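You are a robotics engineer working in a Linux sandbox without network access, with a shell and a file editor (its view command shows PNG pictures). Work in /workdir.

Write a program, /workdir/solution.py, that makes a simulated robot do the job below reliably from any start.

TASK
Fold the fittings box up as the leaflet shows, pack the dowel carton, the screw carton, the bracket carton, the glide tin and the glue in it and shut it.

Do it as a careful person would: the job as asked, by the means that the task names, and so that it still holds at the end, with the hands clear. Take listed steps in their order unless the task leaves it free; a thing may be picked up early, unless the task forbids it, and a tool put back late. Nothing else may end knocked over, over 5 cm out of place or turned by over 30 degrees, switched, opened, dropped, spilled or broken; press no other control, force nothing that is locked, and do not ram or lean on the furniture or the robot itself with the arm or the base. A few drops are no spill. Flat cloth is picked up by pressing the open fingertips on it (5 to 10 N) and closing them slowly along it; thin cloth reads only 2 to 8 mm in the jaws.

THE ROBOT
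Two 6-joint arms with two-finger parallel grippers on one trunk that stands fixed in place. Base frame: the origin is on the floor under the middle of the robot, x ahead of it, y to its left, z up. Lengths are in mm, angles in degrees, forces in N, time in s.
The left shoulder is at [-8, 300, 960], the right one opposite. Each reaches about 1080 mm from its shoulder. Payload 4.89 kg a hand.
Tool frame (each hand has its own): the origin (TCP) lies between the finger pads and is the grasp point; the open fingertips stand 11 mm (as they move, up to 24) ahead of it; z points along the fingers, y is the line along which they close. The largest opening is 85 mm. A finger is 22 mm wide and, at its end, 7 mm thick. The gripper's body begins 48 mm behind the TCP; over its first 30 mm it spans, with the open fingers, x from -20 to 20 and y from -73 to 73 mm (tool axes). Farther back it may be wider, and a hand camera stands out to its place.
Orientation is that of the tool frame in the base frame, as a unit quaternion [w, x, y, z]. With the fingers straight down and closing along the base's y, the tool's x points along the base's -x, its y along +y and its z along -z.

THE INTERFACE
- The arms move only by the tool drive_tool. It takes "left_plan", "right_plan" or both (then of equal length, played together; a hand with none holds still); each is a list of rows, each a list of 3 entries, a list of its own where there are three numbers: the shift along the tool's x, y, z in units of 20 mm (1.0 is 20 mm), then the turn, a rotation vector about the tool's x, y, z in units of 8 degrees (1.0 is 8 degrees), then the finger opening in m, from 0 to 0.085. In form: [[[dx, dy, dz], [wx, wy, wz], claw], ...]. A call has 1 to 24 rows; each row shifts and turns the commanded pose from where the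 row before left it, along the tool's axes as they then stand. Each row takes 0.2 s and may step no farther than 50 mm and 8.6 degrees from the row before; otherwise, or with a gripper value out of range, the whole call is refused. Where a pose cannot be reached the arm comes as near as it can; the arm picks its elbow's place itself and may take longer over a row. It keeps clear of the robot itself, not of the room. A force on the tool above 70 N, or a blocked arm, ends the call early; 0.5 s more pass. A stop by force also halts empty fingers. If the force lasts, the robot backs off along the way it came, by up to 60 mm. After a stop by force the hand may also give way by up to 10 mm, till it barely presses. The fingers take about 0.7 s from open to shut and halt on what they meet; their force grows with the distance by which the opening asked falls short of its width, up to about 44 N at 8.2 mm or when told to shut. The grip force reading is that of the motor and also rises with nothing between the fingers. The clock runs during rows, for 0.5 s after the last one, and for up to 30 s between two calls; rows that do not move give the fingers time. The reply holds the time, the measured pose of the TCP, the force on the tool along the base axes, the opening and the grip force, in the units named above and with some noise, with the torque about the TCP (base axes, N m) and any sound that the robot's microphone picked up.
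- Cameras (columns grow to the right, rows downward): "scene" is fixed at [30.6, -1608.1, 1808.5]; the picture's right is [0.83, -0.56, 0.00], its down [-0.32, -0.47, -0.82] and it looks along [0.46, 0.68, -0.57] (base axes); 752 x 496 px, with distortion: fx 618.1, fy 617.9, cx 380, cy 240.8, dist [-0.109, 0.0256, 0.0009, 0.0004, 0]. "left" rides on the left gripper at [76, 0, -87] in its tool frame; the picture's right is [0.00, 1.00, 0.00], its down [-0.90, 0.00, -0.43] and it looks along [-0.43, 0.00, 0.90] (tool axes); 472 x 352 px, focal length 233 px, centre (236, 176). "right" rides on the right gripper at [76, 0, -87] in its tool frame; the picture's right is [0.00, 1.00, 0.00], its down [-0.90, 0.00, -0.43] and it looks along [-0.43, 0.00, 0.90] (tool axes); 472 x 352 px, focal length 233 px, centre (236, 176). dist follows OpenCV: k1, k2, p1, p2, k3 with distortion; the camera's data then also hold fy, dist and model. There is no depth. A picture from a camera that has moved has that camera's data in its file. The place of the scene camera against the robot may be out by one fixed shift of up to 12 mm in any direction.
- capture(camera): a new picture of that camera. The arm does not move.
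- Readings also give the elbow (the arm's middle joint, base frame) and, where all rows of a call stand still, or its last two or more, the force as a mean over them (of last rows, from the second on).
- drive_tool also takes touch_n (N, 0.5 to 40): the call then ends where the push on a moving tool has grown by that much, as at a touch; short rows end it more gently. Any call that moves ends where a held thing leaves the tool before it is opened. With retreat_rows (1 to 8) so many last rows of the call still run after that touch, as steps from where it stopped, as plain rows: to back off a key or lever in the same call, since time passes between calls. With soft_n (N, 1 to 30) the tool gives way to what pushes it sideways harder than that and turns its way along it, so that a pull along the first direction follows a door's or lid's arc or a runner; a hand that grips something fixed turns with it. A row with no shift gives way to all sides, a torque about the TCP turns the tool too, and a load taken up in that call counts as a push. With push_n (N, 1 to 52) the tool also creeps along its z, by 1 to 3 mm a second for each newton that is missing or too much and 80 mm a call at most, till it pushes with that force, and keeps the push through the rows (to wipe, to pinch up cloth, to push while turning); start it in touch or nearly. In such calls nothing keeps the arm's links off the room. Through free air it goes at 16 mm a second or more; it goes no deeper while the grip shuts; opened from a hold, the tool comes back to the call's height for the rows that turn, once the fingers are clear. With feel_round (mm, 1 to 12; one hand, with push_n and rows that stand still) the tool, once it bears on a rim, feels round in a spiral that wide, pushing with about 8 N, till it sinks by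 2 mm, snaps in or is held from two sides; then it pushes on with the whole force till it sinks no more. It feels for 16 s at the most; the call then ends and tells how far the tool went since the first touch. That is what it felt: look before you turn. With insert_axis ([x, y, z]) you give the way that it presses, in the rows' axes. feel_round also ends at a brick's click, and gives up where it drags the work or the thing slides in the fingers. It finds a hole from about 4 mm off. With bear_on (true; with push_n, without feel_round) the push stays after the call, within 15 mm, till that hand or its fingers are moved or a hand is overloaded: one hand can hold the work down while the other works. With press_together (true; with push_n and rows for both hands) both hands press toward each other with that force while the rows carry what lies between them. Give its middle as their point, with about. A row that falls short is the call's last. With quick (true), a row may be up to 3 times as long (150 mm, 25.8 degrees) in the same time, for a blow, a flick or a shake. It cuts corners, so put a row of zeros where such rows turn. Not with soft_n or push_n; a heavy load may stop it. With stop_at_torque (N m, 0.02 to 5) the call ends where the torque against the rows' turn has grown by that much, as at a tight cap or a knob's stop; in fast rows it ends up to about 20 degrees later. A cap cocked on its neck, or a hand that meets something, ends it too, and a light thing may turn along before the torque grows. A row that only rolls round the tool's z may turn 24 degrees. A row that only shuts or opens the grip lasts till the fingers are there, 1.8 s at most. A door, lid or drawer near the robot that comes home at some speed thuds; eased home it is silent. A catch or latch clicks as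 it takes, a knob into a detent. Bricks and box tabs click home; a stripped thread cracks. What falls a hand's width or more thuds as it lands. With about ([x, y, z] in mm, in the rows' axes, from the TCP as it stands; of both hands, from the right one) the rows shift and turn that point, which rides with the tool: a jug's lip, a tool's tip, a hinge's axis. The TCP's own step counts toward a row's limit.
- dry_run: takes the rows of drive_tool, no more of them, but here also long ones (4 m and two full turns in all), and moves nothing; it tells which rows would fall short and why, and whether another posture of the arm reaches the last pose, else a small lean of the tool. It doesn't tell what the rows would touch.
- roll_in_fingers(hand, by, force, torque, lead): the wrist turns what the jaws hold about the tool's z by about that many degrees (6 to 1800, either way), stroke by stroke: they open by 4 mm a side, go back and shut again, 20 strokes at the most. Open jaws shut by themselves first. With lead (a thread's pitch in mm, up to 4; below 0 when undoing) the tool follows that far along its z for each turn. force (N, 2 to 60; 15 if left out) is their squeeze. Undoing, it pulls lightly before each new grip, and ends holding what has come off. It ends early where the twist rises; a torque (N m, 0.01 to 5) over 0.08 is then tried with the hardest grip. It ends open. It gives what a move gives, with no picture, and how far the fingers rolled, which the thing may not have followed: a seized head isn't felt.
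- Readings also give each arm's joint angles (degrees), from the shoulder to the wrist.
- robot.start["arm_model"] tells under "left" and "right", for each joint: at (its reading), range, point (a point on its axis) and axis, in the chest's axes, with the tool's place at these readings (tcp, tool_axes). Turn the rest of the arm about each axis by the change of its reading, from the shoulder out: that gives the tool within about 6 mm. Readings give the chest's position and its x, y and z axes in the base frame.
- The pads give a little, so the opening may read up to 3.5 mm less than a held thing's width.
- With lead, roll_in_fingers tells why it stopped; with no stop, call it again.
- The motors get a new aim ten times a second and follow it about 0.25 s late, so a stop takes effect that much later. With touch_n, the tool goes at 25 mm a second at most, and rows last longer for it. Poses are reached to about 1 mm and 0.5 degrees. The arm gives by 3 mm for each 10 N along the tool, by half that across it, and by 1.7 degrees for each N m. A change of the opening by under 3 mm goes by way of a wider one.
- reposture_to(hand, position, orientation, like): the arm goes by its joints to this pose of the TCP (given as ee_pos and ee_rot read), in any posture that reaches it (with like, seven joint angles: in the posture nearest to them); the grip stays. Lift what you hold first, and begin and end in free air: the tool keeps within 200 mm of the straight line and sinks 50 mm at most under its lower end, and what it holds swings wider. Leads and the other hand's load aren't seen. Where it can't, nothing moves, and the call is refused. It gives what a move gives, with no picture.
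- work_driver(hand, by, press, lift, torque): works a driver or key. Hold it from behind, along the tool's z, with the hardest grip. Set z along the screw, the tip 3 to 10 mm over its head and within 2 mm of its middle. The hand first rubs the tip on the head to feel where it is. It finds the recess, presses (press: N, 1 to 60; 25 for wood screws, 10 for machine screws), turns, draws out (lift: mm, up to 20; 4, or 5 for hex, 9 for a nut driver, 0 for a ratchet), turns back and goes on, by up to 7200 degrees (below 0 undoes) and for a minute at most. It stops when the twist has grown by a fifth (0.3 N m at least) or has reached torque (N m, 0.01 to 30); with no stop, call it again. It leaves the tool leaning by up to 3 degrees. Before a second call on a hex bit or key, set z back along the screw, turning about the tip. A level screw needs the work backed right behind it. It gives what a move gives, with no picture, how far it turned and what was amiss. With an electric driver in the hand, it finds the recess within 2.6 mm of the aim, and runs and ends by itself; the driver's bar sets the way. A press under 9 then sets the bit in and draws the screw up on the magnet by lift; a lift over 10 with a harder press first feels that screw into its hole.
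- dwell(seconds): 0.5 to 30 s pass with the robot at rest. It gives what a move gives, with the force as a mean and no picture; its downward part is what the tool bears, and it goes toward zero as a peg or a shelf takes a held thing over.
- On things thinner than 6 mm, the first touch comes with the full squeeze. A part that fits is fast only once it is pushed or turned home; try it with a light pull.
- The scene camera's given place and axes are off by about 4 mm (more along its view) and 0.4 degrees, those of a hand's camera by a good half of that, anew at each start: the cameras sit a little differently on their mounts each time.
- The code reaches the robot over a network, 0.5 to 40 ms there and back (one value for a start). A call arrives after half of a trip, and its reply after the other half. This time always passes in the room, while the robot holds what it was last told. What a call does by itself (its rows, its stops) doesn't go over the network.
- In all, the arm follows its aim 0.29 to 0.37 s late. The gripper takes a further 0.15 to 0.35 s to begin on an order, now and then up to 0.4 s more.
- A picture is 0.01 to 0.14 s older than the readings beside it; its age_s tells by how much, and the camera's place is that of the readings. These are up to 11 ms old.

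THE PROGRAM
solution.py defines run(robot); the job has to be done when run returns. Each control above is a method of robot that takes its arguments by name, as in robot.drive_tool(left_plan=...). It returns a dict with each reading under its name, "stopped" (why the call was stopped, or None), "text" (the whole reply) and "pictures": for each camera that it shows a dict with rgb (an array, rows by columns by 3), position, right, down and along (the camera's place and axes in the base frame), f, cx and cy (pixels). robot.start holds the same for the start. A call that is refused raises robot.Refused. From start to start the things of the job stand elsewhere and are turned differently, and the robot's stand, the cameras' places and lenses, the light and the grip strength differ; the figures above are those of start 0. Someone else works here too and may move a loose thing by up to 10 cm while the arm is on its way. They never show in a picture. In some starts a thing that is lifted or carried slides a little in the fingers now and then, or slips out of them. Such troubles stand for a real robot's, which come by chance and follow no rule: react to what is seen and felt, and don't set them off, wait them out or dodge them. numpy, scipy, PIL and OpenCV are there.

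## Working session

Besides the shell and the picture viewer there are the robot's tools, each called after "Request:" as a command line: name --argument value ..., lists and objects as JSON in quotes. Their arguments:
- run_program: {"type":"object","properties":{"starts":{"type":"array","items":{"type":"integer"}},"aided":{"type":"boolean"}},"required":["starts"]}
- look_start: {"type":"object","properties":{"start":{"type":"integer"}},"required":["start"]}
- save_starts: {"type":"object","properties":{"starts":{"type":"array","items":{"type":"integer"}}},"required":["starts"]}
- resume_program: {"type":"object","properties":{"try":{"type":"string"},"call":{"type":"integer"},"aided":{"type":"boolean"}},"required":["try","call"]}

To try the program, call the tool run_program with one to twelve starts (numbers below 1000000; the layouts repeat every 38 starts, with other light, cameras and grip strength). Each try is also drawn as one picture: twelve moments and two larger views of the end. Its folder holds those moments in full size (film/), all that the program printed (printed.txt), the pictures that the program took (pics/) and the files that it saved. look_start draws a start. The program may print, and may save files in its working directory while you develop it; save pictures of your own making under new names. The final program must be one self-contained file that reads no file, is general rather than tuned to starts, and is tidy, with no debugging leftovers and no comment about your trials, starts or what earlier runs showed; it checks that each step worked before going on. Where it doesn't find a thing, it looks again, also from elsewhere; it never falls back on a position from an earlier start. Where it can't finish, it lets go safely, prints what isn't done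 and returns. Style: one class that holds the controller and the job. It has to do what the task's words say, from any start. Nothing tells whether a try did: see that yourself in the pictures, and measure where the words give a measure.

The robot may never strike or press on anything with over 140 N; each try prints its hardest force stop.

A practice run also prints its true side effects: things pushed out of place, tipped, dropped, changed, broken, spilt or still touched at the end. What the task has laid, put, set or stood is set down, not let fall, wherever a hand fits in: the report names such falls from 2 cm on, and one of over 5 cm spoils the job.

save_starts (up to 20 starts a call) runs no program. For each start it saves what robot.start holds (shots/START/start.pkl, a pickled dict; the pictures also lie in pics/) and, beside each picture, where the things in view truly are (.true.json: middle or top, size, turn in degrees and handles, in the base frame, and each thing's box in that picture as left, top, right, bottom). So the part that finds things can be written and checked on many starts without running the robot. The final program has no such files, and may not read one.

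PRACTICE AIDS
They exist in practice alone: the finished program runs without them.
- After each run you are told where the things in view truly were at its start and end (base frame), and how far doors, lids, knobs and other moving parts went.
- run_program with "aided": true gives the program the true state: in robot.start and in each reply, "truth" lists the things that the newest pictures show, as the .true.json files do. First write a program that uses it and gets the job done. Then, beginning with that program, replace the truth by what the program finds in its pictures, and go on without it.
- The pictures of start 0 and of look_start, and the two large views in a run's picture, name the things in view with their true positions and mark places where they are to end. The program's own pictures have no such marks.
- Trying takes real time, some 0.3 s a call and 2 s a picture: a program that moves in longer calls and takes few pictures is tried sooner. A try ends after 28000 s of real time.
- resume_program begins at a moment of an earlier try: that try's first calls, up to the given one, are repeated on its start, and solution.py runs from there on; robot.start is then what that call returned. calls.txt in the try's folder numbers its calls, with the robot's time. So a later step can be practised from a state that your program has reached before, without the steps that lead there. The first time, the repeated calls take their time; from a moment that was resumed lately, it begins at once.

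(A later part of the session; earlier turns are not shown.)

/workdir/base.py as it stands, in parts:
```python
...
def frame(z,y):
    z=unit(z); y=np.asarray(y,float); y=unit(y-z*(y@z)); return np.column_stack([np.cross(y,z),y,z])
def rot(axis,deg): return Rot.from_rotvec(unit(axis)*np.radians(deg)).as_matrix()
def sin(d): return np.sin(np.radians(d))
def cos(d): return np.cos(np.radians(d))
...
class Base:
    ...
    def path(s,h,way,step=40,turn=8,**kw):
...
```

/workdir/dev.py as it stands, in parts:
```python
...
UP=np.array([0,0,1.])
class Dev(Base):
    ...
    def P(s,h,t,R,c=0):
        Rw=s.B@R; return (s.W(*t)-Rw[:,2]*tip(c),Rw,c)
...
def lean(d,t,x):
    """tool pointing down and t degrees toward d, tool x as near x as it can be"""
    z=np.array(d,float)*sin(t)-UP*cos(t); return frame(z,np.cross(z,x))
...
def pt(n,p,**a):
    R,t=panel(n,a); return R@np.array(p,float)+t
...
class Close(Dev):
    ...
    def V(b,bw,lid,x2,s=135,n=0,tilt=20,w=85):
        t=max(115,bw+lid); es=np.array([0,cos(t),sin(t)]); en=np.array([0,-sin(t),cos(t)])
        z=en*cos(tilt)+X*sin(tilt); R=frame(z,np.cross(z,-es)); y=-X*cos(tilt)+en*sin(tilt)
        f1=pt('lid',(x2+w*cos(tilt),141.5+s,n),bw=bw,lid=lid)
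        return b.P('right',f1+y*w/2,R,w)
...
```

```bash
cd /workdir; cat base.py; cat dev.py; cat kin.py; cat geo.py
```

```text
import numpy as np, cv2
from scipy.spatial.transform import Rotation as Rot
np.set_printoptions(precision=1,suppress=True,linewidth=200)
def unit(v):
    v=np.asarray(v,float); return v/np.linalg.norm(v)
def frame(z,y):
    z=unit(z); y=np.asarray(y,float); y=unit(y-z*(y@z)); return np.column_stack([np.cross(y,z),y,z])
def rot(axis,deg): return Rot.from_rotvec(unit(axis)*np.radians(deg)).as_matrix()
def sin(d): return np.sin(np.radians(d))
def cos(d): return np.cos(np.radians(d))
def tip(w): return 11+np.sqrt(57.5**2-(w/2-5.7)**2)-44
H=('left','right')
SH={'right side':'Rs','left side':'Ls','right front ear':'Rfe','left front ear':'Lfe','right back ear':'Rbe','left back ear':'Lbe','front wall':'fw','wall top':'wt','inner wall':'iw','back wall':'bw','lid':'lid','lid flap':'flap','right lid wing':'Rw','left lid wing':'Lw'}
class Base:
    def __init__(s,robot):
        s.robot=robot; s.r=robot.start
        s.cmd={h:s.pose(h) for h in H}
        s.claw={h:min(85,s.r[h+'_grip_width']) for h in H}
    def pose(s,h):
        q=s.r[h+'_ee_rot']
        return np.array(s.r[h+'_ee_pos'],float),Rot.from_quat([q[1],q[2],q[3],q[0]]).as_matrix()
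    def F(s,h): return np.array(s.r[h+'_wrist_force'])
    def rows(s,h,way,step=40,turn=8):
        p,R=s.cmd[h]; out=[]; s.trace=[]
        for w in way:
            p1=np.asarray(w[0],float); R1=w[1] if len(w)>1 and w[1] is not None else R
            if len(w)>2 and w[2] is not None: s.claw[h]=w[2]
            rv=Rot.from_matrix(R.T@R1).as_rotvec()
            n=int(max(1,np.ceil(np.linalg.norm(p1-p)/step),np.ceil(np.degrees(np.linalg.norm(rv))/turn)))
            d=(p1-p)/n
            for i in range(n):
                out.append([(R.T@d/20).tolist(),(np.degrees(rv)/n/8).tolist(),s.claw[h]/1000])
                R=R@Rot.from_rotvec(rv/n).as_matrix(); s.trace.append((p+d*(i+1),R,s.claw[h]))
            p=p1
        s.cmd[h]=(p,R)
        return out
    def path(s,h,way,step=40,turn=8,**kw):
        rows=s.rows(h,way,step,turn); end=s.cmd[h]
        for i in range(0,len(rows),24):
            s.r=s.robot.drive_tool(**{h+'_plan':rows[i:i+24]},**kw)
            if not s.r['stopped'] and np.linalg.norm(s.F(h))<8 and 'push_n' not in kw and i+24>=len(rows) and np.linalg.norm(s.pose(h)[0]-end[0])>7:
                print('SHORT',[l for l in s.r['text'].split('\n') if not l.startswith(('left_','right_','time','chest'))]); s.cmd[h]=s.pose(h)
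            if s.r['stopped']:
                if 'as much as was asked' not in s.r['stopped']: print('STOP',s.r['stopped'][:75])
                s.cmd[h]=s.pose(h)
                if 'held thing left' in s.r['stopped'] and not getattr(s,'carry',False):
                    k=int(s.r['stopped'].split('row ')[1].split()[0])+i-1
                    return s.path(h,s.trace[k:],step,turn,**kw)
                break
        return s.r
    def go(s,h,p,R=None,c=None,**kw): return s.path(h,[(p,R,c)],**kw)
    def by(s,h,d,**kw): return s.go(h,s.cmd[h][0]+d,**kw)
    def snap(s,c):
        r=s.robot.capture(camera=c); s.r={**s.r,**r}; return r['pictures'][c]
    def look(s,h,eye,target,right):
        a=unit(np.array(target,float)-eye); y=np.array(right,float); y=unit(y-a*(a@y)); d=np.cross(a,y)
        C=np.column_stack([y,d,a]); T=np.column_stack([[0,1,0],[-.903,0,-.4296],[-.4296,0,.903]])
        R=Rot.from_matrix(C@T.T).as_matrix()
        s.go(h,np.array(eye)-R@[76,0,-87],R)
        return s.snap(h)
    def T(s): return {t['name']:t for t in s.r.get('truth',[])}
    def truebox(s):
        b=s.T()['fittings box']; s.O=np.array([*b['centre'][:2],740.]); s.B=rot([0,0,1],b['yaw'])
    def W(s,*p): return s.O+s.B@np.array(p,float)
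    def D(s,*d): return s.B@np.array(d,float)
    def log(s,tag,h=None):
        t=s.T(); b=t.get('fittings box')
        a=' '.join(f"{v}={t['fittings box '+k]['now']:.0f}" for k,v in SH.items() if 'fittings box '+k in t and abs(t['fittings box '+k]['now'])>.4)
        x=''
        for k in ([h] if h else H):
            p,R=s.pose(k); x+=f" {k[0].upper()} tip{s.B.T@(p+R[:,2]*tip(s.r[k+'_grip_width'])-s.O)} F{s.B.T@s.F(k)} e{s.B.T@(p-s.cmd[k][0])}"
        snd=[l.strip() for l in s.r.get('text','').split('\n') if 'ound' in l or 'click' in l or 'heard' in l]
        print(f"{s.r['time']:.0f}s {tag}:{x} |{b and ' %.0f %.0f %.0f t%.0f'%(*b['centre'][:2],b['yaw'],b['tilt'])} {a}",*snd)
    def fine(s,h,p,R=None,c=None,tol=.4,**kw):
        R=s.cmd[h][1] if R is None else R
        s.go(h,p,R,c,**kw)
        for i in range(3):
            if s.r['stopped'] or np.linalg.norm(s.pose(h)[0]-p)<tol: break
            s.cmd[h]=s.pose(h); s.go(h,p,R)
    def feel(s,h,way,**kw):
        return s.path(h,list(way)+[(way[-1][0],)]*3,**kw)
    def hold(s,h,p,R,n=45):
        p=p-R[:,2]*24
        s.go(h,p+[0,0,100],R,0); s.fine(h,p+[0,0,12]); s.go(h,p+[0,0,-5],touch_n=4)
        s.path(h,[(s.cmd[h][0],)]*4,push_n=n,bear_on=True,insert_axis=(R.T@[0,0,-1]).tolist())
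from base import *
# name: parent, pivot(x,y), axis, centre
PAN={'Rs':(None,(101.5,0),(0,-1),(126.7,0)),'Ls':(None,(-101.5,0),(0,1),(-126.7,0)),
 'Rfe':('Rs',(127.2,-88.1),(-1,0),None),'Lfe':('Ls',(-127.2,-88.1),(-1,0),None),'Rbe':('Rs',(127.2,88.2),(1,0),None),'Lbe':('Ls',(-127.2,88.2),(1,0),None),
 'fw':(None,(0,-91.5),(-1,0),None),'wt':('fw',(0,-141.5),(-1,0),None),'iw':('wt',(0,-148.3),(-1,0),None),
 'bw':(None,(0,91.5),(1,0),None),'lid':('bw',(0,141.5),(1,0),None),'flap':('lid',(0,314.5),(1,0),None),
 'Rw':('lid',(97.2,228),(0,-1),None),'Lw':('lid',(-97.2,228),(0,1),None)}
def panel(n,ang):
    if n is None: return np.eye(3),np.zeros(3)
    par,pv,ax,_=PAN[n]; R,t=panel(par,ang); pv=np.array([*pv,1.5]); Ri=rot([*ax,0],ang.get(n,0))
    return R@Ri,t+R@(pv-Ri@pv)
ITEMS=['dowel carton','screw carton','bracket carton','glide tin','glue']
BASE={'left':np.array([60,420.]),'right':np.array([60,-420.])}
UP=np.array([0,0,1.])
class Dev(Base):
    def truebox(s):
        t=s.T(); ang={v:t['fittings box '+k]['now'] for k,v in SH.items() if 'fittings box '+k in t}
        A=[[0,0]];Bw=[t['fittings box']['centre'][:2]]
        for k,v in SH.items():
            if v in ang:
                par=PAN[v][0]; ok=True
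                while par: ok&=(par in ang or getattr(s,'flat',False)); par=PAN[par][0]
                if not ok: continue
                R,tt=panel(PAN[v][0],ang); A.append((R@[*PAN[v][1],1.5]+tt)[:2]); Bw.append(t['fittings box '+k]['pivot'][:2])
        A=np.array(A)@[1,1j]; Bw=np.array(Bw)@[1,1j]
        yaw=np.angle(((Bw-Bw.mean())*np.conj(A-A.mean())).sum()) if len(A)>3 else np.radians(t['fittings box']['yaw'])
        o=Bw.mean()-A.mean()*np.exp(1j*yaw)
        s.O=np.array([o.real,o.imag,740.]); s.B=rot([0,0,1],np.degrees(yaw)); s.yaw=np.degrees(yaw)%360
        print('box',s.O,round(s.yaw,2),len(A))
    def grasp_frame(s,h,p,dirs):
        u=p[:2]-BASE[h]; d=np.linalg.norm(u); u=np.r_[u/d,0]
        a=max([np.array([cos(y+k),sin(y+k),0]) for y in dirs for k in (0,180)],key=lambda a:a@u)
        t=np.clip((d-880)/3.6/max(a@u,.5),0,45)
        return frame(a*sin(t)-UP*cos(t),np.cross(UP,a)),np.degrees(np.arctan2(a[1],a[0])),t
    def move_item(s,it,to,yaw=None,z=0):
        h='right'; p=np.array(it['centre'],float); n=it['name']
        dirs=[it['yaw']]+([it['yaw']+90] if 'carton' in n else [it['yaw']+k for k in range(20,180,20)] if 'tin' in n else [])
        R,a,t=s.grasp_frame(h,p,dirs)
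        w=it['size'][1] if abs(cos(a-it['yaw']))>.7 else it['size'][0]
        if n=='glue': p=p-12*np.array([cos(it['yaw']),sin(it['yaw']),0])*0
        g=np.array([p[0],p[1],740+4+11*sin(t)])-R[:,2]*tip(w)+UP*0+np.r_[R[:2,2],0]*10
        s.path(h,[(np.r_[s.cmd[h][0][:2],850],),(g+UP*60,R,min(85,w+24)),(g,)],step=45)
        s.go(h,g,c=0); print(n,w,s.r['right_grip_width'],round(t))
        u=np.array(to)-BASE[h]; a2=np.degrees(np.arctan2(u[1],u[0])) if yaw is None else yaw
        Q=rot(UP,a2-a); g2=np.r_[to,p[2]+z]+Q@(g-p)
        s.path(h,[(g+UP*(40+z),)],step=20); s.r=s.robot.dwell(seconds=2); print(' weight',s.F(h))
        s.path(h,[(g2+UP*40,Q@R),(g2+UP*10,),(g2+UP*4,),(g2+UP*1,)],step=45)
        s.path(h,[(g2+UP*1,None,min(85,w+20)),(g2+UP*60,)],step=30)
    # box-frame helpers
    def P(s,h,t,R,c=0):
        Rw=s.B@R; return (s.W(*t)-Rw[:,2]*tip(c),Rw,c)
    def tipb(s,h):
        p,R=s.pose(h); return s.B.T@(p+R[:,2]*tip(s.r[h+'_grip_width'])-s.O)
    def Fb(s,h): return s.B.T@s.F(h)
    def run(s,h,pts,R,c=0,**kw): return s.path(h,[s.P(h,t,R,c) for t in pts],**kw)
    def rise(s,h,z=110):
        p=s.cmd[h][0].copy(); p[2]=max(p[2],764+z); s.go(h,p); s.cmd[h]=s.pose(h)
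    def holdb(s,h,x,y,R,n=45):
        low=11*abs(R[2,0])+7.5*abs(R[2,1])
        s.rise(h); s.run(h,[(x,y,110)],R); s.fine(h,*s.P(h,(x,y,9+low),R)); s.by(h,-UP*12,touch_n=3); s.press(h,n)
    def press(s,h,n):
        s.path(h,[(s.cmd[h][0],)]*5,push_n=n,bear_on=True,insert_axis=(s.cmd[h][1].T@-UP).tolist())
        f=s.F(h)*[1,1,0]
        if np.linalg.norm(f)>4:
            s.path(h,[(s.cmd[h][0]+f/3.2,)]*4,push_n=n,bear_on=True,insert_axis=(s.cmd[h][1].T@-UP).tolist()); print('null',f,s.F(h))
    def edge(s,h,o,n=13):
        s.by(h,s.B@-o*14,touch_n=4); t=s.tipb(h); more=0
        for k in range(4):
            f=s.Fb(h)@o
            if f>n-3: break
            d=min(3.5,(n-f)/3.6); more+=d; s.by(h,s.B@-o*d)
        s.log(f'pressed {more:.1f}',h)
        return t,more
    def raise_(s,h,p0,o,L,R,a1,half=11,shift=(0,0,0)):
        p0=np.array(p0,float); o=np.array(o,float)
        s.fine(h,*s.P(h,p0+o*(L+half+5)+UP*5,R)); s.by(h,-UP*9,touch_n=2); s.by(h,UP*.2)
        t,more=s.edge(h,o); L1=(t-p0)@o-half; z=t[2]
        s.run(h,[p0+o*(half+(L1-more)*cos(a))+UP*(z+(L1-more)*sin(a)) for a in np.arange(4,33,4)],R,step=6); s.log('lifted',h)
        p0=p0+shift
        s.run(h,[p0-shift+o*(L1+half+5)+UP*14,p0+o*(L1+half+5)+UP*(z+2)],R,step=15)
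        t,more=s.edge(h,o,9); p0=p0+o*((t-p0)@o-half-L*cos(7)); pts=[]
        for a in np.r_[np.arange(14,a1,8),a1]:
            if a<=90: r=L*cos(a)+1.5*sin(a)-more*max(0,1-a/90); zz=max(t[2],min(t[2]+L*(sin(a)-sin(7)),z+L*sin(a)-5-4*a/90))
            else: r=(L-9)*cos(a)+1.5*sin(a); zz=z+1.5+(L-9)*sin(a)-1.5*cos(a)
            pts.append(p0+o*(r+half)+UP*zz)
        s.run(h,pts+[pts[-1]]*2,R,step=9); s.log(f'swept {a1} {p0}',h)
        return pts
    def lift(s,h,p0,o,L,R,top=28,half=11,n=13):
        p0=np.array(p0,float); o=np.array(o,float)
        s.fine(h,*s.P(h,p0+o*(L+half+5)+UP*5,R)); s.by(h,-UP*9,touch_n=2); s.by(h,UP*.2)
        s.by(h,s.B@-o*12,touch_n=5); s.log('edge',h)
        t=s.tipb(h); L1=(t-p0)@o-half; z=t[2]; more=0
        for k in range(4):
            f=s.Fb(h)@o
            if f>n-3: break
            d=min(2.5,(n-f)/5); more+=d; s.by(h,s.B@-o*d)
        s.log(f'pressed {more:.1f}',h)
        s.run(h,[p0+o*(half+(L1-more)*cos(a))+UP*(z+(L1-more)*sin(a)) for a in np.arange(0,top+1,4)],R,step=5); s.log('lifted',h)
        s.run(h,[p0+o*(L1+half+6)+UP*(L*sin(top)*.6),p0+o*(L1+half+6)+UP*2],R,step=10)
        return L1
    def sweep(s,h,p0,o,L,R,a0,a1,half=11):
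        p0=np.array(p0,float); o=np.array(o,float); pts=[]
        for a in np.r_[np.arange(a0,a1,7),a1]:
            if a<=90: r=L*cos(a)+1.5*sin(a)-1; z=max(1.5,L*sin(a)-9)
            else: r=(L-9)*cos(a)+1.5*sin(a); z=1.5+(L-9)*sin(a)-1.5*cos(a)
            pts.append(p0+o*(r+half)+UP*z)
        s.run(h,pts+[pts[-1]]*2,R,step=9); s.log(f'swept {a1}',h)
        return pts
    def ear(s,h,sx,sy,R,side=68,a1=155,r=38,a0=-20,dwell=0):
        u=np.array([cos(side)*sx,0,sin(side)]); n=np.array([-sin(side)*sx,0,cos(side)]); e=np.array([0,sy,0.])
        pv=np.array([101.5*sx,88.2*sy,1.5])+u*26; pts=[]
        for a in np.r_[np.arange(a0,a1,12),a1]:
            d=e*cos(a)+n*sin(a); m=e*sin(a)-n*cos(a); mh=unit(m*[1,1,0])
            q=pv+d*r+mh*(1.5+11*abs(mh@R[:,0])+7.5*abs(mh@R[:,1])); q[2]=20+max(0,d[2]*r); pts.append(q)
        s.run(h,[np.r_[pts[0][:2],75],pts[0]],R)
        s.run(h,pts+[pts[-1]]*(2+5*dwell),R,step=10); s.snap(h); s.log(f"ear {sx} {sy}",h)
        back=pts[::-1][1:7]
        s.run(h,back+[np.r_[back[-1][:2],75]],R,step=15); s.log('off',h)
def lean(d,t,x):
    """tool pointing down and t degrees toward d, tool x as near x as it can be"""
    z=np.array(d,float)*sin(t)-UP*cos(t); return frame(z,np.cross(z,x))
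def sheet(run,names=None,out='/workdir/v/a.png',cols=3,gain=1.5,last=None,scale=1):
    import glob
    f=sorted(glob.glob(f'/workdir/runs/{run}*/pics/*.png'))
    f=[x for x in f if names is None or any(n in x.split('/')[-1] for n in names)]
    if last: f=f[-last:]
    im=[]
    for x in f:
        a=cv2.resize(cv2.imread(x),(int(472*scale),int(352*scale))); a=np.clip(a*gain,0,255).astype(np.uint8); cv2.putText(a,x.split('/')[-1][:-4],(5,15),0,.5,(0,255,255)); im.append(a)
    im+=[im[0]*0]*(-len(im)%cols)
    cv2.imwrite(out,np.vstack([np.hstack(im[i:i+cols]) for i in range(0,len(im),cols)]))
def pt(n,p,**a):
    R,t=panel(n,a); return R@np.array(p,float)+t
X=np.array([1.,0,0])
class Close(Dev):
    def check(b,h):
        e=np.linalg.norm(b.pose(h)[0]-b.cmd[h][0])
        if e>9 or np.linalg.norm(b.F(h))>25: b.log('ABORT'); print(b.r['text'][-600:]); raise SystemExit
    def both(b,a,c,**kw):
        l=b.rows('left',a,40,8); r=b.rows('right',c,40,8); n=max(len(l),len(r))
        l+=[[[0,0,0],[0,0,0],l[-1][2]]]*(n-len(l)); r+=[[[0,0,0],[0,0,0],r[-1][2]]]*(n-len(r))
        b.r=b.robot.drive_tool(left_plan=l,right_plan=r,**kw)
        if b.r['stopped']: print(b.r['stopped'])
        b.check('left'); b.check('right')
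        b.snap('scene'); b.snap('left')
    def V(b,bw,lid,x2,s=135,n=0,tilt=20,w=85):
        t=max(115,bw+lid); es=np.array([0,cos(t),sin(t)]); en=np.array([0,-sin(t),cos(t)])
        z=en*cos(tilt)+X*sin(tilt); R=frame(z,np.cross(z,-es)); y=-X*cos(tilt)+en*sin(tilt)
        f1=pt('lid',(x2+w*cos(tilt),141.5+s,n),bw=bw,lid=lid)
        return b.P('right',f1+y*w/2,R,w)
    def N(b,lid,x,bw=90):
        L=frame([-.5,.35,-.8],[1,0,0]); off=11*abs(L[0,0])+7.5*abs(L[0,1])
        return b.P('left',pt('lid',(x+off,141.5+125,1.5+24),bw=bw,lid=lid),L,0)
    def safe(b,h,way,**kw):
        b.path(h,way,**kw); b.cmd[h]=(np.array(way[-1][0]),b.cmd[h][1]); b.check(h)
import numpy as np
from scipy.spatial.transform import Rotation as Rot
from base import frame,rot,unit
from geo import load
M=load(0)['arm_model']
IDX=[0,1,3,4,5,6]
def rod(a,t):
    K=np.array([[0,-a[2],a[1]],[a[2],0,-a[0]],[-a[1],a[0],0]]); return np.eye(3)+np.sin(t)*K+(1-np.cos(t))*K@K
def fk(h,q):
    m=M[h]; R=np.eye(3); t=np.array([0,0,960.]); pts=[];ax=[]
    for j,i in enumerate(IDX):
        p=np.array(m['point'][i]); a=np.array(m['axis'][i]); a=a/np.linalg.norm(a)
        pts.append(R@p+t); ax.append(R@a)
        Ri=rod(a,np.radians(q[j]-m['at'][i])); t=t+R@(p-Ri@p); R=R@Ri
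    return R@np.array(m['tcp'])+t,R@np.array(m['tool_axes']).T,np.array(pts),np.array(ax)
def ik(h,p,R,q=None):
    m=M[h]; lim=np.array(m['range'])[IDX]
    q=np.array(m['at'])[IDX] if q is None else np.array(q,float)
    for it in range(100):
        p0,R0,pts,ax=fk(h,q)
        e=np.r_[p-p0,200*Rot.from_matrix(R@R0.T).as_rotvec()]
        if np.linalg.norm(e)<.05: break
        J=np.vstack([np.cross(ax,p0-pts).T,200*ax.T])
        d=np.degrees(J.T@np.linalg.solve(J@J.T+25*np.eye(6),e)); d*=min(1,15/np.abs(d).max())
        q=np.clip(q+d,lim[:,0],lim[:,1])
    return q,np.linalg.norm(e)
if __name__=='__main__':
    for h,b in (('left',(60,420)),('right',(60,-420))):
        print(h,np.round(fk(h,[0,90,2,90,90,0])[2]).tolist())
        for tilt in (0,10,20,30,40,50):
            for r in range(850,1100,5):
                a=np.radians(-40 if h=='left' else 20); u=np.array([np.cos(a),np.sin(a),0]); v=np.array([-u[1],u[0],0])
                q,e=ik(h,np.r_[b,765]+r*u,frame(u*np.sin(np.radians(tilt))-[0,0,np.cos(np.radians(tilt))],v))
                if e>.5 or q[2]<15: break
            print(tilt,r,q.round())
import numpy as np, cv2, pickle, json
from scipy.spatial.transform import Rotation as Rot
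def load(i): return pickle.load(open(f'/workdir/shots/{i}/start.pkl','rb'))
def truth(i):
    al={}
    for c in ['scene','left','right']:
        for x in json.load(open(f'/workdir/shots/{i}/pics/000_{c}.true.json'))['things']: al[x['name']]=x
    return al
def cam(path):
    d=json.load(open(path+'.json')); d={k:(np.array(v) if isinstance(v,list) else v) for k,v in d.items()}
    d['rgb']=cv2.imread(path+'.png')[:,:,::-1].copy(); return d
def project(p,P):
    P=np.asarray(P,float); d=P-p['position']
    z=d@p['along']; x=d@p['right']/z; y=d@p['down']/z
    if 'dist' in p:
        k1,k2,p1,p2,k3=p['dist']; r=x*x+y*y; g=1+k1*r+k2*r*r+k3*r**3
        x,y=x*g+2*p1*x*y+p2*(r+2*x*x), y*g+p1*(r+2*y*y)+2*p2*x*y
    return np.stack([p['cx']+p['f']*x,p['cy']+p.get('fy',p['f'])*y],-1)
def ray(p,uv):
    uv=np.asarray(uv,float).reshape(-1,1,2)
    K=np.array([[p['f'],0,p['cx']],[0,p.get('fy',p['f']),p['cy']],[0,0,1]])
    n=cv2.undistortPoints(uv,K,np.array(p.get('dist',np.zeros(5)),float)).reshape(-1,2)
    return n[:,:1]*p['right']+n[:,1:]*p['down']+p['along']
def onz(p,uv,z):
    r=ray(p,uv); return p['position']+r*((z-p['position'][2])/r[:,2:])
def warp(p,o,ex,ey,w,h):
    u,v=np.meshgrid(np.arange(w),np.arange(h))
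    P=np.asarray(o)+u[...,None]*np.asarray(ex)+v[...,None]*np.asarray(ey)
    m=project(p,P).astype(np.float32)
    return cv2.remap(p['rgb'],m[...,0],m[...,1],cv2.INTER_CUBIC)
```

Request:
resume_program --try "034_start10" --call 310 --aided true

```text
start 10: the program ran to its end; ended at 686 s after 141 calls; force stops 1, the hardest at 70 N; side effects: kit brackets was dropped, not set down; bracket carton was let fall 12 cm into its place; picture: runs/038_start10/film.png
truly, at the start (base frame, mm): fittings box middle [769.0, -367.0, 741.0], turned 175.0 degrees; dowel carton middle [642.0, -113.0, 753.0], turned 96.0 degrees; fittings box inside top [769.0, -368.0, 743.0], turned 175.0 degrees; screw carton middle [662.0, -17.0, 752.0], turned 71.0 degrees; bracket carton middle [939.0, -176.0, 754.0], turned 30.0 degrees; glide tin middle [781.0, -107.0, 751.0], turned 172.0 degrees; glue middle [837.0, -16.0, 750.0], turned -42.0 degrees; fittings box right side middle [642.0, -356.0, 741.0], turned to 0.0 degrees (shut 90.0, open 0.0); fittings box right back ear middle [632.0, -471.0, 741.0], turned to 0.0 degrees (shut 90.0, open 0.0); fittings box right front ear middle [653.0, -238.0, 741.0], turned to -0.0 degrees (shut 90.0, open 0.0); fittings box right lid wing middle [632.0, -587.0, 741.0], turned to 0.0 degrees (shut 90.0, open 0.0); fittings box back wall middle [758.0, -483.0, 741.0], turned to -0.0 degrees (shut 90.0, open 0.0); fittings box front wall middle [779.0, -250.0, 741.0], turned to -0.0 degrees (shut 90.0, open 0.0); fittings box wall top middle [781.0, -222.0, 741.0], turned to -0.0 degrees (shut 90.0, open 0.0); fittings box inner wall middle [784.0, -194.0, 741.0], turned to -0.0 degrees (shut 90.0, open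 0.0); fittings box lid middle [749.0, -594.0, 741.0], turned to 0.0 degrees (shut 90.0, open 0.0)
truly, at the end (base frame, mm): fittings box middle [709.0, 46.0, 741.0], turned 131.0 degrees; dowel carton middle [737.0, -136.0, 753.0], turned 58.0 degrees; fittings box inside top [708.0, 45.0, 743.0], turned 131.0 degrees; screw carton middle [790.0, -169.0, 752.0], turned 60.0 degrees; bracket carton middle [689.0, -109.0, 757.0], turned 53.0 degrees; glide tin middle [826.0, -113.0, 761.0], turned -120.0 degrees; glue middle [696.0, 4.0, 753.0], turned -49.0 degrees; fittings box right side middle [642.0, 123.0, 767.0], turned to 88.8 degrees (shut 90.0, open 0.0); fittings box left side middle [776.0, -30.0, 767.0], turned to 89.3 degrees (shut 90.0, open 0.0); fittings box left front ear middle [823.0, 50.0, 767.0], turned to 89.6 degrees (shut 90.0, open 0.0); fittings box wall top middle [776.0, 105.0, 792.0], turned to 81.6 degrees (shut 90.0, open 0.0); fittings box inner wall middle [773.0, 102.0, 768.0], turned to 97.5 degrees (shut 90.0, open 0.0); fittings box front wall middle [778.0, 107.0, 767.0], turned to 89.5 degrees (shut 90.0, open 0.0); fittings box left back ear middle [691.0, -68.0, 767.0], turned to 88.4 degrees (shut 90.0, open 0.0); fittings box right back ear middle [593.0, 44.0, 767.0], turned to 88.6 degrees (shut 90.0, open 0.0); fittings box back wall middle [621.0, -30.0, 742.0], turned to 0.9 degrees (shut 90.0, open 0.0)
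truly, parts that move: fittings box right side turns from 90 (shut) to 0 (open) degrees: 0 at the start, 0 to 88.8 on the way, 88.8 at the end; fittings box right back ear turns from 90 (shut) to 0 (open) degrees: 0 at the start, 0 to 158.8 on the way, 88.6 at the end; fittings box right front ear turns from 90 (shut) to 0 (open) degrees: -0 at the start, -0 to -0 on the way, -0 at the end; fittings box right lid wing turns from 90 (shut) to 0 (open) degrees: 0 at the start, 0 to 110.9 on the way, 55.7 at the end; fittings box back wall turns from 90 (shut) to 0 (open) degrees: -0 at the start, -0.3 to 86.1 on the way, 0.9 at the end; fittings box front wall turns from 90 (shut) to 0 (open) degrees: -0 at the start, -0 to 89.7 on the way, 89.5 at the end; fittings box wall top turns from 90 (shut) to 0 (open) degrees: -0 at the start, -0 to 81.6 on the way, 81.6 at the end; fittings box inner wall turns from 90 (shut) to 0 (open) degrees: -0 at the start, -0 to 99.3 on the way, 97.5 at the end
 0.3  0.5 -0.3] e[-1.3  0.5  2. ] | 709 46 131 t0 Rs=89 Ls=89 Rbe=89 Lbe=88 bw=1 lid=14 flap=94 Rw=56 Lw=50
663s bw 70: R tip[-91.2  96.3 178.1] F[-0.3 -0.2 -0.3] e[-1.2 -0.6  0.8] | 709 46 131 t0 Rs=89 Ls=89 Rbe=89 Lbe=88 bw=1 lid=14 flap=94 Rw=56 Lw=50
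666s wings: L tip[106.4  84.3 174.4] F[ 0.2 -0.1 -0.2] e[ 1.8 -0.3  1. ] R tip[-58.4  96.4 176.9] F[ 0.2  0.2 -0.8] e[-0.4 -0.5 -0.4] | 709 46 131 t0 Rs=89 Ls=89 Rbe=89 Lbe=88 bw=1 lid=14 flap=94 Rw=56 Lw=50
667s bw 80: L tip[107.5  50.8 169. ] F[0.8 0.1 0.1] e[3. 0. 1.] R tip[-58.8  60.1 177.1] F[-0.8  0.7  0.3] e[-0.8 -0.2  0.2] | 709 46 131 t0 Rs=89 Ls=89 Rbe=89 Lbe=88 wt=82 iw=98 bw=1 lid=14 Lw=50
668s bw 88: L tip[105.9  28.4 161.3] F[-0.5  0.  -1. ] e[1.3 0.4 0.6] R tip[-58.9  35.3 172.7] F[-0.4 -0.5  0.5] e[-0.8  0.1  0.1] | 709 46 131 t0 Rs=89 Ls=89 Rbe=89 Lbe=88 fw=90 wt=82 iw=98 bw=1 Lw=50
669s lid 30: L tip[105.7  14.2 151. ] F[-0.4  0.1 -0.3] e[1.1 0.8 0.5] R tip[-58.5  17.9 164.4] F[-0.4 -0.3 -0.2] e[-0.5 -0.4 -0.1] | 709 46 131 t0 Rs=89 Ls=89 Rbe=89 Lbe=88 fw=90 wt=82 iw=98 bw=1 Lw=50
670s lid 40: L tip[105.6  -2.7 134.8] F[-0.2  0.1 -0.4] e[ 1.  -0.1 -0.3] R tip[-58.7  -0.7 149.7] F[ 0.9  0.1 -0.7] e[-0.7 -0.5 -0.1] | 709 46 131 t0 Rs=89 Ls=89 Rbe=89 Lbe=88 fw=90 wt=82 iw=98 bw=1 Lw=50
671s lid 50: L tip[104.6 -15.6 118.4] F[-0.1 -0.2  0.3] e[0.1 0.1 1.2] R tip[-58.4 -15.7 132.4] F[-1.   0.1 -0.7] e[-0.4  0.1  0.4] | 709 46 131 t0 Rs=89 Ls=89 Rbe=89 Lbe=88 fw=90 wt=82 iw=98 bw=1 Lw=50
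672s lid 60: L tip[105.  -26.3  98.2] F[-0.2 -0.4 -0.5] e[ 0.4 -0.8  0.9] R tip[-57.9 -28.2 111.4] F[ 0.2  0.4 -0.7] e[ 0.2 -0.  -0.5] | 709 46 131 t0 Rs=89 Ls=89 Rbe=89 Lbe=88 fw=90 wt=82 iw=98 bw=1 Lw=50
673s lid 70: L tip[105.2 -32.4  77.3] F[-0.   0.3 -0.4] e[ 0.6 -0.8  1.3] R tip[-58.5 -36.2  90.6] F[ 0.1 -0.2  0.1] e[-0.5  0.6  0.7] | 709 46 131 t0 Rs=89 Ls=89 Rbe=89 Lbe=88 fw=90 wt=82 iw=98 bw=1 Lw=50
674s wings free: L tip[138.  -34.   72.6] F[ 0.3 -0.1  0. ] e[1.5 0.1 0.9] R tip[-70.8 -40.1  85.5] F[ 0.6 -0.8  0.6] e[-0.8 -0.3  0.2] | 709 46 131 t0 Rs=89 Ls=89 Rbe=89 Lbe=88 fw=90 wt=82 iw=98 bw=1 Lw=50
676s lid free: L tip[138.  -34.1  72.5] F[ 0.2 -0.6 -0.3] e[1.4 0.1 0.8] R tip[-71.  -29.3 114.2] F[ 0.6 -0.2 -0.8] e[-0.9  0.2  0.7] | 709 46 131 t0 Rs=89 Ls=89 Rbe=89 Lbe=88 fw=90 wt=82 iw=98 bw=1 Lw=50
686s dwelt: L tip[138.  -34.1  72.5] F[-1.3 -0.2 -0.4] e[1.4 0.1 0.8] R tip[-71.  -29.5 114.3] F[ 0.4 -0.3 -1. ] e[-0.9  0.1  0.8] | 709 46 131 t0 Rs=89 Ls=89 Rbe=89 Lbe=88 fw=90 wt=82 iw=98 bw=1 Lw=50
```

```bash
cd /workdir; cut -c1-260 runs/038_start10/printed.txt | head -50
```

```text
box [763. -65. 740.] 181.62 10
492s grip: R tip[ 97.5 236.3  15.7] F[-1.9 -1.2  0.7] e[0.4 1.5 0.7] | 763 -65 -178 t0 Rs=89 Ls=89 Lfe=90 Lbe=88 fw=90 wt=81 iw=98 flap=95 Rw=90
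496s lid: R tip[ 97.7 178.5  92.5] F[-0.1  4.1  2.3] e[0.6 1.6 3.4] | 763 -65 -178 t0 Ls=89 Lfe=90 Rbe=89 fw=90 wt=81 iw=98 lid=56 flap=95 Rw=90
500s up: R tip[ 98.   65.  143.2] F[ 4.6  2.4 -2.8] e[0.8 2.7 1.8] | 762 -65 -179 t0 Ls=89 Lfe=90 Lbe=89 fw=90 wt=81 iw=98 bw=86 lid=13 flap=95
506s down: R tip[ 98.3 151.6 129.6] F[-0.3  0.3 -0.6] e[1.2 0.7 1.6] | 763 -64 -179 t0 Rs=89 Ls=89 Lbe=88 fw=90 wt=81 iw=98 lid=21 flap=95 Rw=89
508s off: L tip[-30.7 -29.1   6.6] F[-0.3 -0.6 28.3] e[ 0.3 -0.3  0. ] R tip[106.2  95.6 153.3] F[-0.5 -0.2 -0.6] e[ 0.9 -0.2  1.6] | 762 -64 -179 t0 Rs=89 Ls=89 Lbe=88 fw=90 wt=81 iw=98 lid=24 flap=95 Rw=56
512s off: L tip[-30.7 -29.1   6.6] F[ 1.  -0.5 30. ] e[ 0.3 -0.3  0. ] R tip[ 75.9 483.7 300.8] F[-0.1 -0.2  1.1] e[-0.8  0.6  2.1] | 762 -64 -179 t0 Rs=89 Ls=89 Rbe=89 Lbe=88 fw=90 wt=81 iw=98 bw=40 lid=24
SHORT ["left joints allow a turn about the tool's z of: [100.0, -240.0]"]
box [ 761.8 -100.7  740. ] 149.99 10
524s turned: L tip[ -0.9 -89.4 109. ] F[-0.  -0.6  0. ] e[-1.  -0.7 -1. ] R tip[-172.8  419.5  299.7] F[0.5 0.4 0.5] e[-1.7 -0.5  1. ] | 762 -101 150 t0 Rs=89 Ls=89 Rbe=89 Lbe=88 fw=90 wt=82 iw=98 bw=39 lid=23
544s set: R tip[ 32.3 -21.7  15. ] F[-0.4  1.1  1.8] e[0. 0. 0.] | 744 -25 152 t0 Rs=89 Ls=89 Rbe=89 Lbe=88 fw=90 wt=82 iw=98 bw=39 lid=23
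564s set: R tip[-49.2 -20.5  13.4] F[-0.2  0.2  0.9] e[0. 0. 0.] | 744 -27 152 t0 Ls=89 Rbe=89 Lbe=88 fw=90 wt=82 iw=98 bw=38 lid=23 Lw=57
STOP stopped in row 5 (right hand): the force on the tool passed its limit at 70
581s slip: R tip[59.8 52.4 40.3] F[ 0.4 -0.7  0.2] e[0. 0. 0.] | 708 36 130 t0 Ls=89 Rbe=89 Lbe=88 wt=82 iw=98 bw=9 lid=20 flap=94 Lw=51
{'name': 'bracket carton', 'centre': [722.0, -145.0, 754.0], 'size': [50.0, 44.0, 28.0], 'yaw': 42.0, 'tilt': 0, 'foot_top_z': [740.0, 768.0]}
603s set: R tip[58.7 50.4 13.6] F[-0.6  0.   0. ] e[0. 0. 0.] | 711 45 132 t0 Ls=89 Rbe=89 Lbe=90 iw=98 bw=1 lid=14 flap=94 Rw=56 Lw=50
626s set: R tip[-0.6 41.6 21.3] F[-1.4 -0.6  4.1] e[0. 0. 0.] | 710 46 131 t0 Ls=89 Rbe=89 Lbe=88 fw=90 wt=82 iw=98 bw=1 lid=14 Lw=50
646s set: R tip[-58.5  46.   11.8] F[ 0.6  0.9 -0.3] e[0. 0. 0.] | 709 46 131 t0 Rs=89 Ls=89 Lbe=88 fw=90 wt=82 iw=98 bw=1 lid=14 Lw=50
box [708.9  46.5 740. ] 131.26 7
650s packed: L tip[173.4 -34.8 237. ] F[-0.3 -1.2  0.5] e[-0.8 -0.4  1.2] R tip[-490.8  269.   168.6] F[-0.4  0.   0.6] e[-0.2 -0.4 -0.3] | 709 46 131 t0 Rs=89 Rbe=89 Lbe=88 fw=90 wt=82 iw=98 bw=1 Rw=56
656s under: R tip[-91.  230.2 105.4] F[-0.5  0.2  0.4] e[-1.   0.3  1.2] | 709 46 131 t0 Rs=89 Ls=89 Rbe=89 Lbe=88 bw=1 lid=14 flap=94 Rw=56 Lw=50
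661s bw 45: R tip[-91.7 173.1 153.7] F[-0.4  0.2 -0.5] e[-1.6  1.   1.3] | 709 46 131 t0 Rs=89 Ls=89 Rbe=89 Lbe=88 bw=1 lid=14 flap=94 Rw=56 Lw=50
662s bw 58: R tip[-91.4 134.8 171.4] F[ 0.3  0.5 -0.3] e[-1.3  0.5  2. ] | 709 46 131 t0 Rs=89 Ls=89 Rbe=89 Lbe=88 bw=1 lid=14 flap=94 Rw=56 Lw=50
663s bw 70: R tip[-91.2  96.3 178.1] F[-0.3 -0.2 -0.3] e[-1.2 -0.6  0.8] | 709 46 131 t0 Rs=89 Ls=89 Rbe=89 Lbe=88 bw=1 lid=14 flap=94 Rw=56 Lw=50
666s wings: L tip[106.4  84.3 174.4] F[ 0.2 -0.1 -0.2] e[ 1.8 -0.3  1. ] R tip[-58.4  96.4 176.9] F[ 0.2  0.2 -0.8] e[-0.4 -0.5 -0.4] | 709 46 131 t0 Rs=89 Ls=89 Rbe=89 Lbe=88 bw=1 lid=14 flap=94 Rw=56 Lw=50
667s bw 80: L tip[107.5  50.8 169. ] F[0.8 0.1 0.1] e[3. 0. 1.] R tip[-58.8  60.1 177.1] F[-0.8  0.7  0.3] e[-0.8 -0.2  0.2] | 709 46 131 t0 Rs=89 Ls=89 Rbe=89 Lbe=88 wt=82 iw=98 bw=1 lid=14 Lw=50
668s bw 88: L tip[105.9  28.4 161.3] F[-0.5  0.  -1. ] e[1.3 0.4 0.6] R tip[-58.9  35.3 172.7] F[-0.4 -0.5  0.5] e[-0.8  0.1  0.1] | 709 46 131 t0 Rs=89 Ls=89 Rbe=89 Lbe=88 fw=90 wt=82 iw=98 bw=1 Lw=50
669s lid 30: L tip[105.7  14.2 151. ] F[-0.4  0.1 -0.3] e[1.1 0.8 0.5] R tip[-58.5  17.9 164.4] F[-0.4 -0.3 -0.2] e[-0.5 -0.4 -0.1] | 709 46 131 t0 Rs=89 Ls=89 Rbe=89 Lbe=88 fw=90 wt=82 iw=98 bw=1 Lw=50
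670s lid 40: L tip[105.6  -2.7 134.8] F[-0.2  0.1 -0.4] e[ 1.  -0.1 -0.3] R tip[-58.7  -0.7 149.7] F[ 0.9  0.1 -0.7] e[-0.7 -0.5 -0.1] | 709 46 131 t0 Rs=89 Ls=89 Rbe=89 Lbe=88 fw=90 wt=82 iw=98 bw=1 Lw=50
671s lid 50: L tip[104.6 -15.6 118.4] F[-0.1 -0.2  0.3] e[0.1 0.1 1.2] R tip[-58.4 -15.7 132.4] F[-1.   0.1 -0.7] e[-0.4  0.1  0.4] | 709 46 131 t0 Rs=89 Ls=89 Rbe=89 Lbe=88 fw=90 wt=82 iw=98 bw=1 Lw=50
672s lid 60: L tip[105.  -26.3  98.2] F[-0.2 -0.4 -0.5] e[ 0.4 -0.8  0.9] R tip[-57.9 -28.2 111.4] F[ 0.2  0.4 -0.7] e[ 0.2 -0.  -0.5] | 709 46 131 t0 Rs=89 Ls=89 Rbe=89 Lbe=88 fw=90 wt=82 iw=98 bw=1 Lw=50
673s lid 70: L tip[105.2 -32.4  77.3] F[-0.   0.3 -0.4] e[ 0.6 -0.8  1.3] R tip[-58.5 -36.2  90.6] F[ 0.1 -0.2  0.1] e[-0.5  0.6  0.7] | 709 46 131 t0 Rs=89 Ls=89 Rbe=89 Lbe=88 fw=90 wt=82 iw=98 bw=1 Lw=50
674s wings free: L tip[138.  -34.   72.6] F[ 0.3 -0.1  0. ] e[1.5 0.1 0.9] R tip[-70.8 -40.1  85.5] F[ 0.6 -0.8  0.6] e[-0.8 -0.3  0.2] | 709 46 131 t0 Rs=89 Ls=89 Rbe=89 Lbe=88 fw=90 wt=82 iw=98 bw=1 Lw=50
676s lid free: L tip[138.  -34.1  72.5] F[ 0.2 -0.6 -0.3] e[1.4 0.1 0.8] R tip[-71.  -29.3 114.2] F[ 0.6 -0.2 -0.8] e[-0.9  0.2  0.7] | 709 46 131 t0 Rs=89 Ls=89 Rbe=89 Lbe=88 fw=90 wt=82 iw=98 bw=1 Lw=50
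686s dwelt: L tip[138.  -34.1  72.5] F[-1.3 -0.2 -0.4] e[1.4 0.1 0.8] R tip[-71.  -29.5 114.3] F[ 0.4 -0.3 -1. ] e[-0.9  0.1  0.8] | 709 46 131 t0 Rs=89 Ls=89 Rbe=89 Lbe=88 fw=90 wt=82 iw=98 bw=1 Lw=50
```

View /workdir/runs/038_start10/film.png

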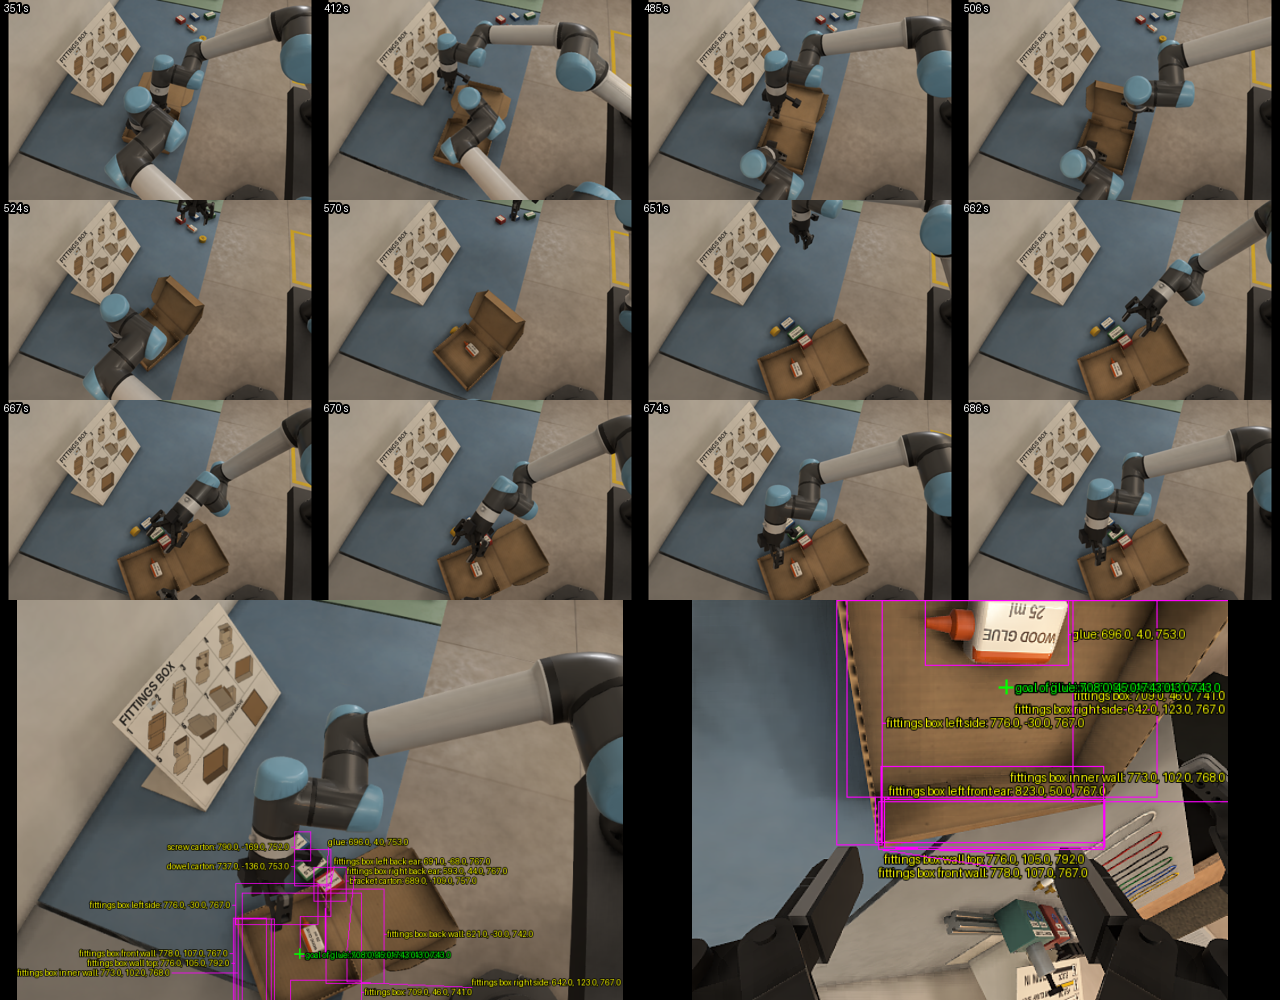

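```bash
cd /workdir; grep -n "" runs/038_start10/calls.txt | sed -n '305,345p' | cut -c1-110
cat > /tmp/r.py <<'E'
import sys; sys.path.insert(0,'/workdir')
from dev import *; from kin import ik,fk
class S(Close):
    def __init__(s): pass
b=S(); b.B=rot(UP,90)
def N(bw,lid,x,s=130,tilt=25):
    t=max(120,bw+lid); es=np.array([0,cos(t),sin(t)]); en=np.array([0,-sin(t),cos(t)])
    z=en*cos(tilt)-X*sin(tilt); R=frame(z,np.cross(z,-es))
    return b.P('left',pt('lid',(x+7.5*cos(tilt),141.5+s,27),bw=bw,lid=lid),R,0)
for O in ([690,-70],[770,-70]):
    b.O=np.r_[O,740.]
    q=None
    for a in [(35,10),(45,20),(60,20),(88,22),(88,45),(88,70),(90,90)]:
        p,R,_=b.V(*a,-98); q,e=ik('right',p,R,q); print('V',a,p,q,round(e,1),fk('right',q)[2][3])
    q=None
    for a in [(88,22),(88,45),(88,70)]:
        p,R,_=N(*a,98); q,e=ik('left',p,R,q); print('N',a,p,q,round(e,1),fk('left',q)[2][3])
    for xx in ([0,1,0],[1,0,0],[-1,0,0]):
      for l in (0,10):
        p,R,_=b.P('left',(0,-88,57),lean([0,-1,0],l,xx)); q,e=ik('left',p,R); print('tuck',xx,l,q,round(e,1))
E
python3 /tmp/r.py
```

```text
305:305 474.6 s capture
306:306 476.4 s drive_tool
307:307 481.8 s drive_tool
308:308 481.8 s capture
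309:309 484.4 s drive_tool
310:310 484.4 s capture
311:311 485.4 s dwell
312:312 485.4 s capture
313:313 485.4 s capture
314:314 485.4 s capture
315:315 491.7 s drive_tool
316:316 492.5 s drive_tool
317:317 495.8 s drive_tool
318:318 495.8 s capture
319:319 499.7 s drive_tool
320:320 499.7 s capture
321:321 504.2 s dwell
322:322 504.2 s capture
323:323 506.4 s drive_tool
324:324 506.4 s capture
325:325 508.1 s drive_tool
326:326 508.1 s capture
327:327 508.1 s capture
328:328 512.2 s drive_tool
329:329 512.2 s capture
330:330 512.2 s capture
331:331 513.4 s drive_tool
332:332 516.8 s drive_tool
333:333 518.6 s drive_tool
334:334 521.0 s drive_tool
335:335 523.8 s drive_tool
336:336 523.8 s capture
337:337 523.8 s capture
338:338 523.8 s capture
339:339 526.9 s drive_tool
340:340 530.7 s drive_tool
341:341 530.7 s capture
342:342 530.7 s capture
343:343 534.5 s drive_tool
344:344 539.7 s drive_tool
345:345 540.5 s drive_tool
V (35, 10) [ 464.7 -131.9  862.9] [ 18.   47.8 147.3 261.7  86.4   7.5] 0.0 [ 260.  -347.7  867.2]
V (45, 20) [ 508.4 -131.9  896.9] [ 15.3  38.4 143.9 248.8  84.    6.5] 0.0 [ 297.4 -347.7  901.3]
V (60, 20) [ 552.2 -131.9  915.8] [ 13.3  34.6 138.9 239.9  82.1   5.6] 0.0 [ 336.3 -347.5  920.2]
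V (88, 22) [ 645.2 -131.9  917.1] [ 10.3  37.4 126.1 229.7  79.4   4.4] 0.0 [ 422.1 -346.9  921.7]
V (88, 45) [ 690.7 -131.9  888.5] [  8.5  33.9 117.7 200.3  76.4   6. ] 0.0 [ 478.  -350.1  968.3]
V (88, 70) [ 722.9 -131.9  839.7] [  6.9  35.8 103.  163.   72.7   6.7] 0.0 [ 562.5 -351.8 1009.6]
V (90, 90) [ 733.5 -131.9  789. ] [  6.   43.7  86.9 132.7  70.1   6.4] 0.0 [ 647.3 -351.4 1012.5]
N (88, 22) [646.2  45.  915.9] [ 18.4  37.7 118.8 219.2  81.1   9.2] 0.0 [452.6 282.4 936.7]
N (88, 45) [688.   45.  884.1] [ 15.9  38.1 111.4 200.2  77.   11.1] 0.0 [501.3 286.9 956.4]
N (88, 70) [718.6  45.  836.9] [ 13.2  39.8  98.2 165.   70.5  13. ] 0.0 [578.6 291.4 995. ]
tuck [0, 1, 0] 0 [ 25.4  62.7  40.8 103.5  90.   25.4] 0.0
tuck [0, 1, 0] 10 [ 26.8  57.3  54.5 120.7  94.5  26.5] 0.0
tuck [1, 0, 0] 0 [ 25.4  62.7  40.8 103.5  90.  -64.6] 0.0
tuck [1, 0, 0] 10 [ 26.8  57.3  54.5 120.7  94.5 -63.5] 0.0
tuck [-1, 0, 0] 0 [ 25.4  62.7  40.8 103.5  90.  115.4] 0.0
tuck [-1, 0, 0] 10 [ 26.8  57.3  54.5 120.7  94.5 116.5] 0.0
V (35, 10) [ 544.7 -131.9  862.9] [ 13.6  45.4 138.1 249.8  82.4   5.8] 0.0 [ 329.5 -347.5  867.3]
V (45, 20) [ 588.4 -131.9  896.9] [ 12.   39.  133.6 238.9  80.9   5.1] 0.0 [ 369.3 -347.2  901.4]
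V (60, 20) [ 632.2 -131.9  915.8] [ 10.7  37.1 128.  231.2  79.7   4.6] 0.0 [ 410.  -346.9  920.4]
V (88, 22) [ 725.2 -131.9  917.1] [  8.6  41.5 114.  221.5  77.9   3.7] 0.0 [ 498.  -346.3  921.8]
V (88, 45) [ 770.7 -131.9  888.5] [  7.3  39.7 104.7 192.9  75.5   5.2] 0.0 [ 554.9 -349.1  968.6]
V (88, 70) [ 802.9 -131.9  839.7] [  6.1  43.2  88.3 155.4  72.4   6. ] 0.0 [ 640.3 -350.7 1010. ]
V (90, 90) [ 813.5 -131.9  789. ] [  5.4  52.3  69.5 123.8  70.1   5.7] 0.0 [ 725.8 -350.5 1012.9]
N (88, 22) [726.2  45.  915.9] [ 15.7  42.3 107.1 211.9  78.8   7.9] 0.0 [525.9 282.1 936.9]
N (88, 45) [768.   45.  884.1] [ 13.8  43.7  98.7 192.7  75.4   9.7] 0.0 [575.8 286.  956.8]
N (88, 70) [798.6  45.  836.9] [ 11.7  46.9  83.6 156.9  69.8  11.5] 0.0 [654.5 289.9 995.8]
tuck [0, 1, 0] 0 [23.3 86.   2.  76.9 90.  23.3] 197.5
tuck [0, 1, 0] 10 [ 24.5  70.6  27.9 107.6  94.1  24.2] 0.0
tuck [1, 0, 0] 0 [ 23.3  86.2   2.   76.7  90.  -66.7] 196.0
tuck [1, 0, 0] 10 [ 24.5  70.6  27.9 107.6  94.1 -65.8] 0.0
tuck [-1, 0, 0] 0 [ 23.3  86.7   2.   76.3  90.  113.3] 193.7
tuck [-1, 0, 0] 10 [ 24.5  70.6  27.9 107.6  94.1 114.2] 0.0
```

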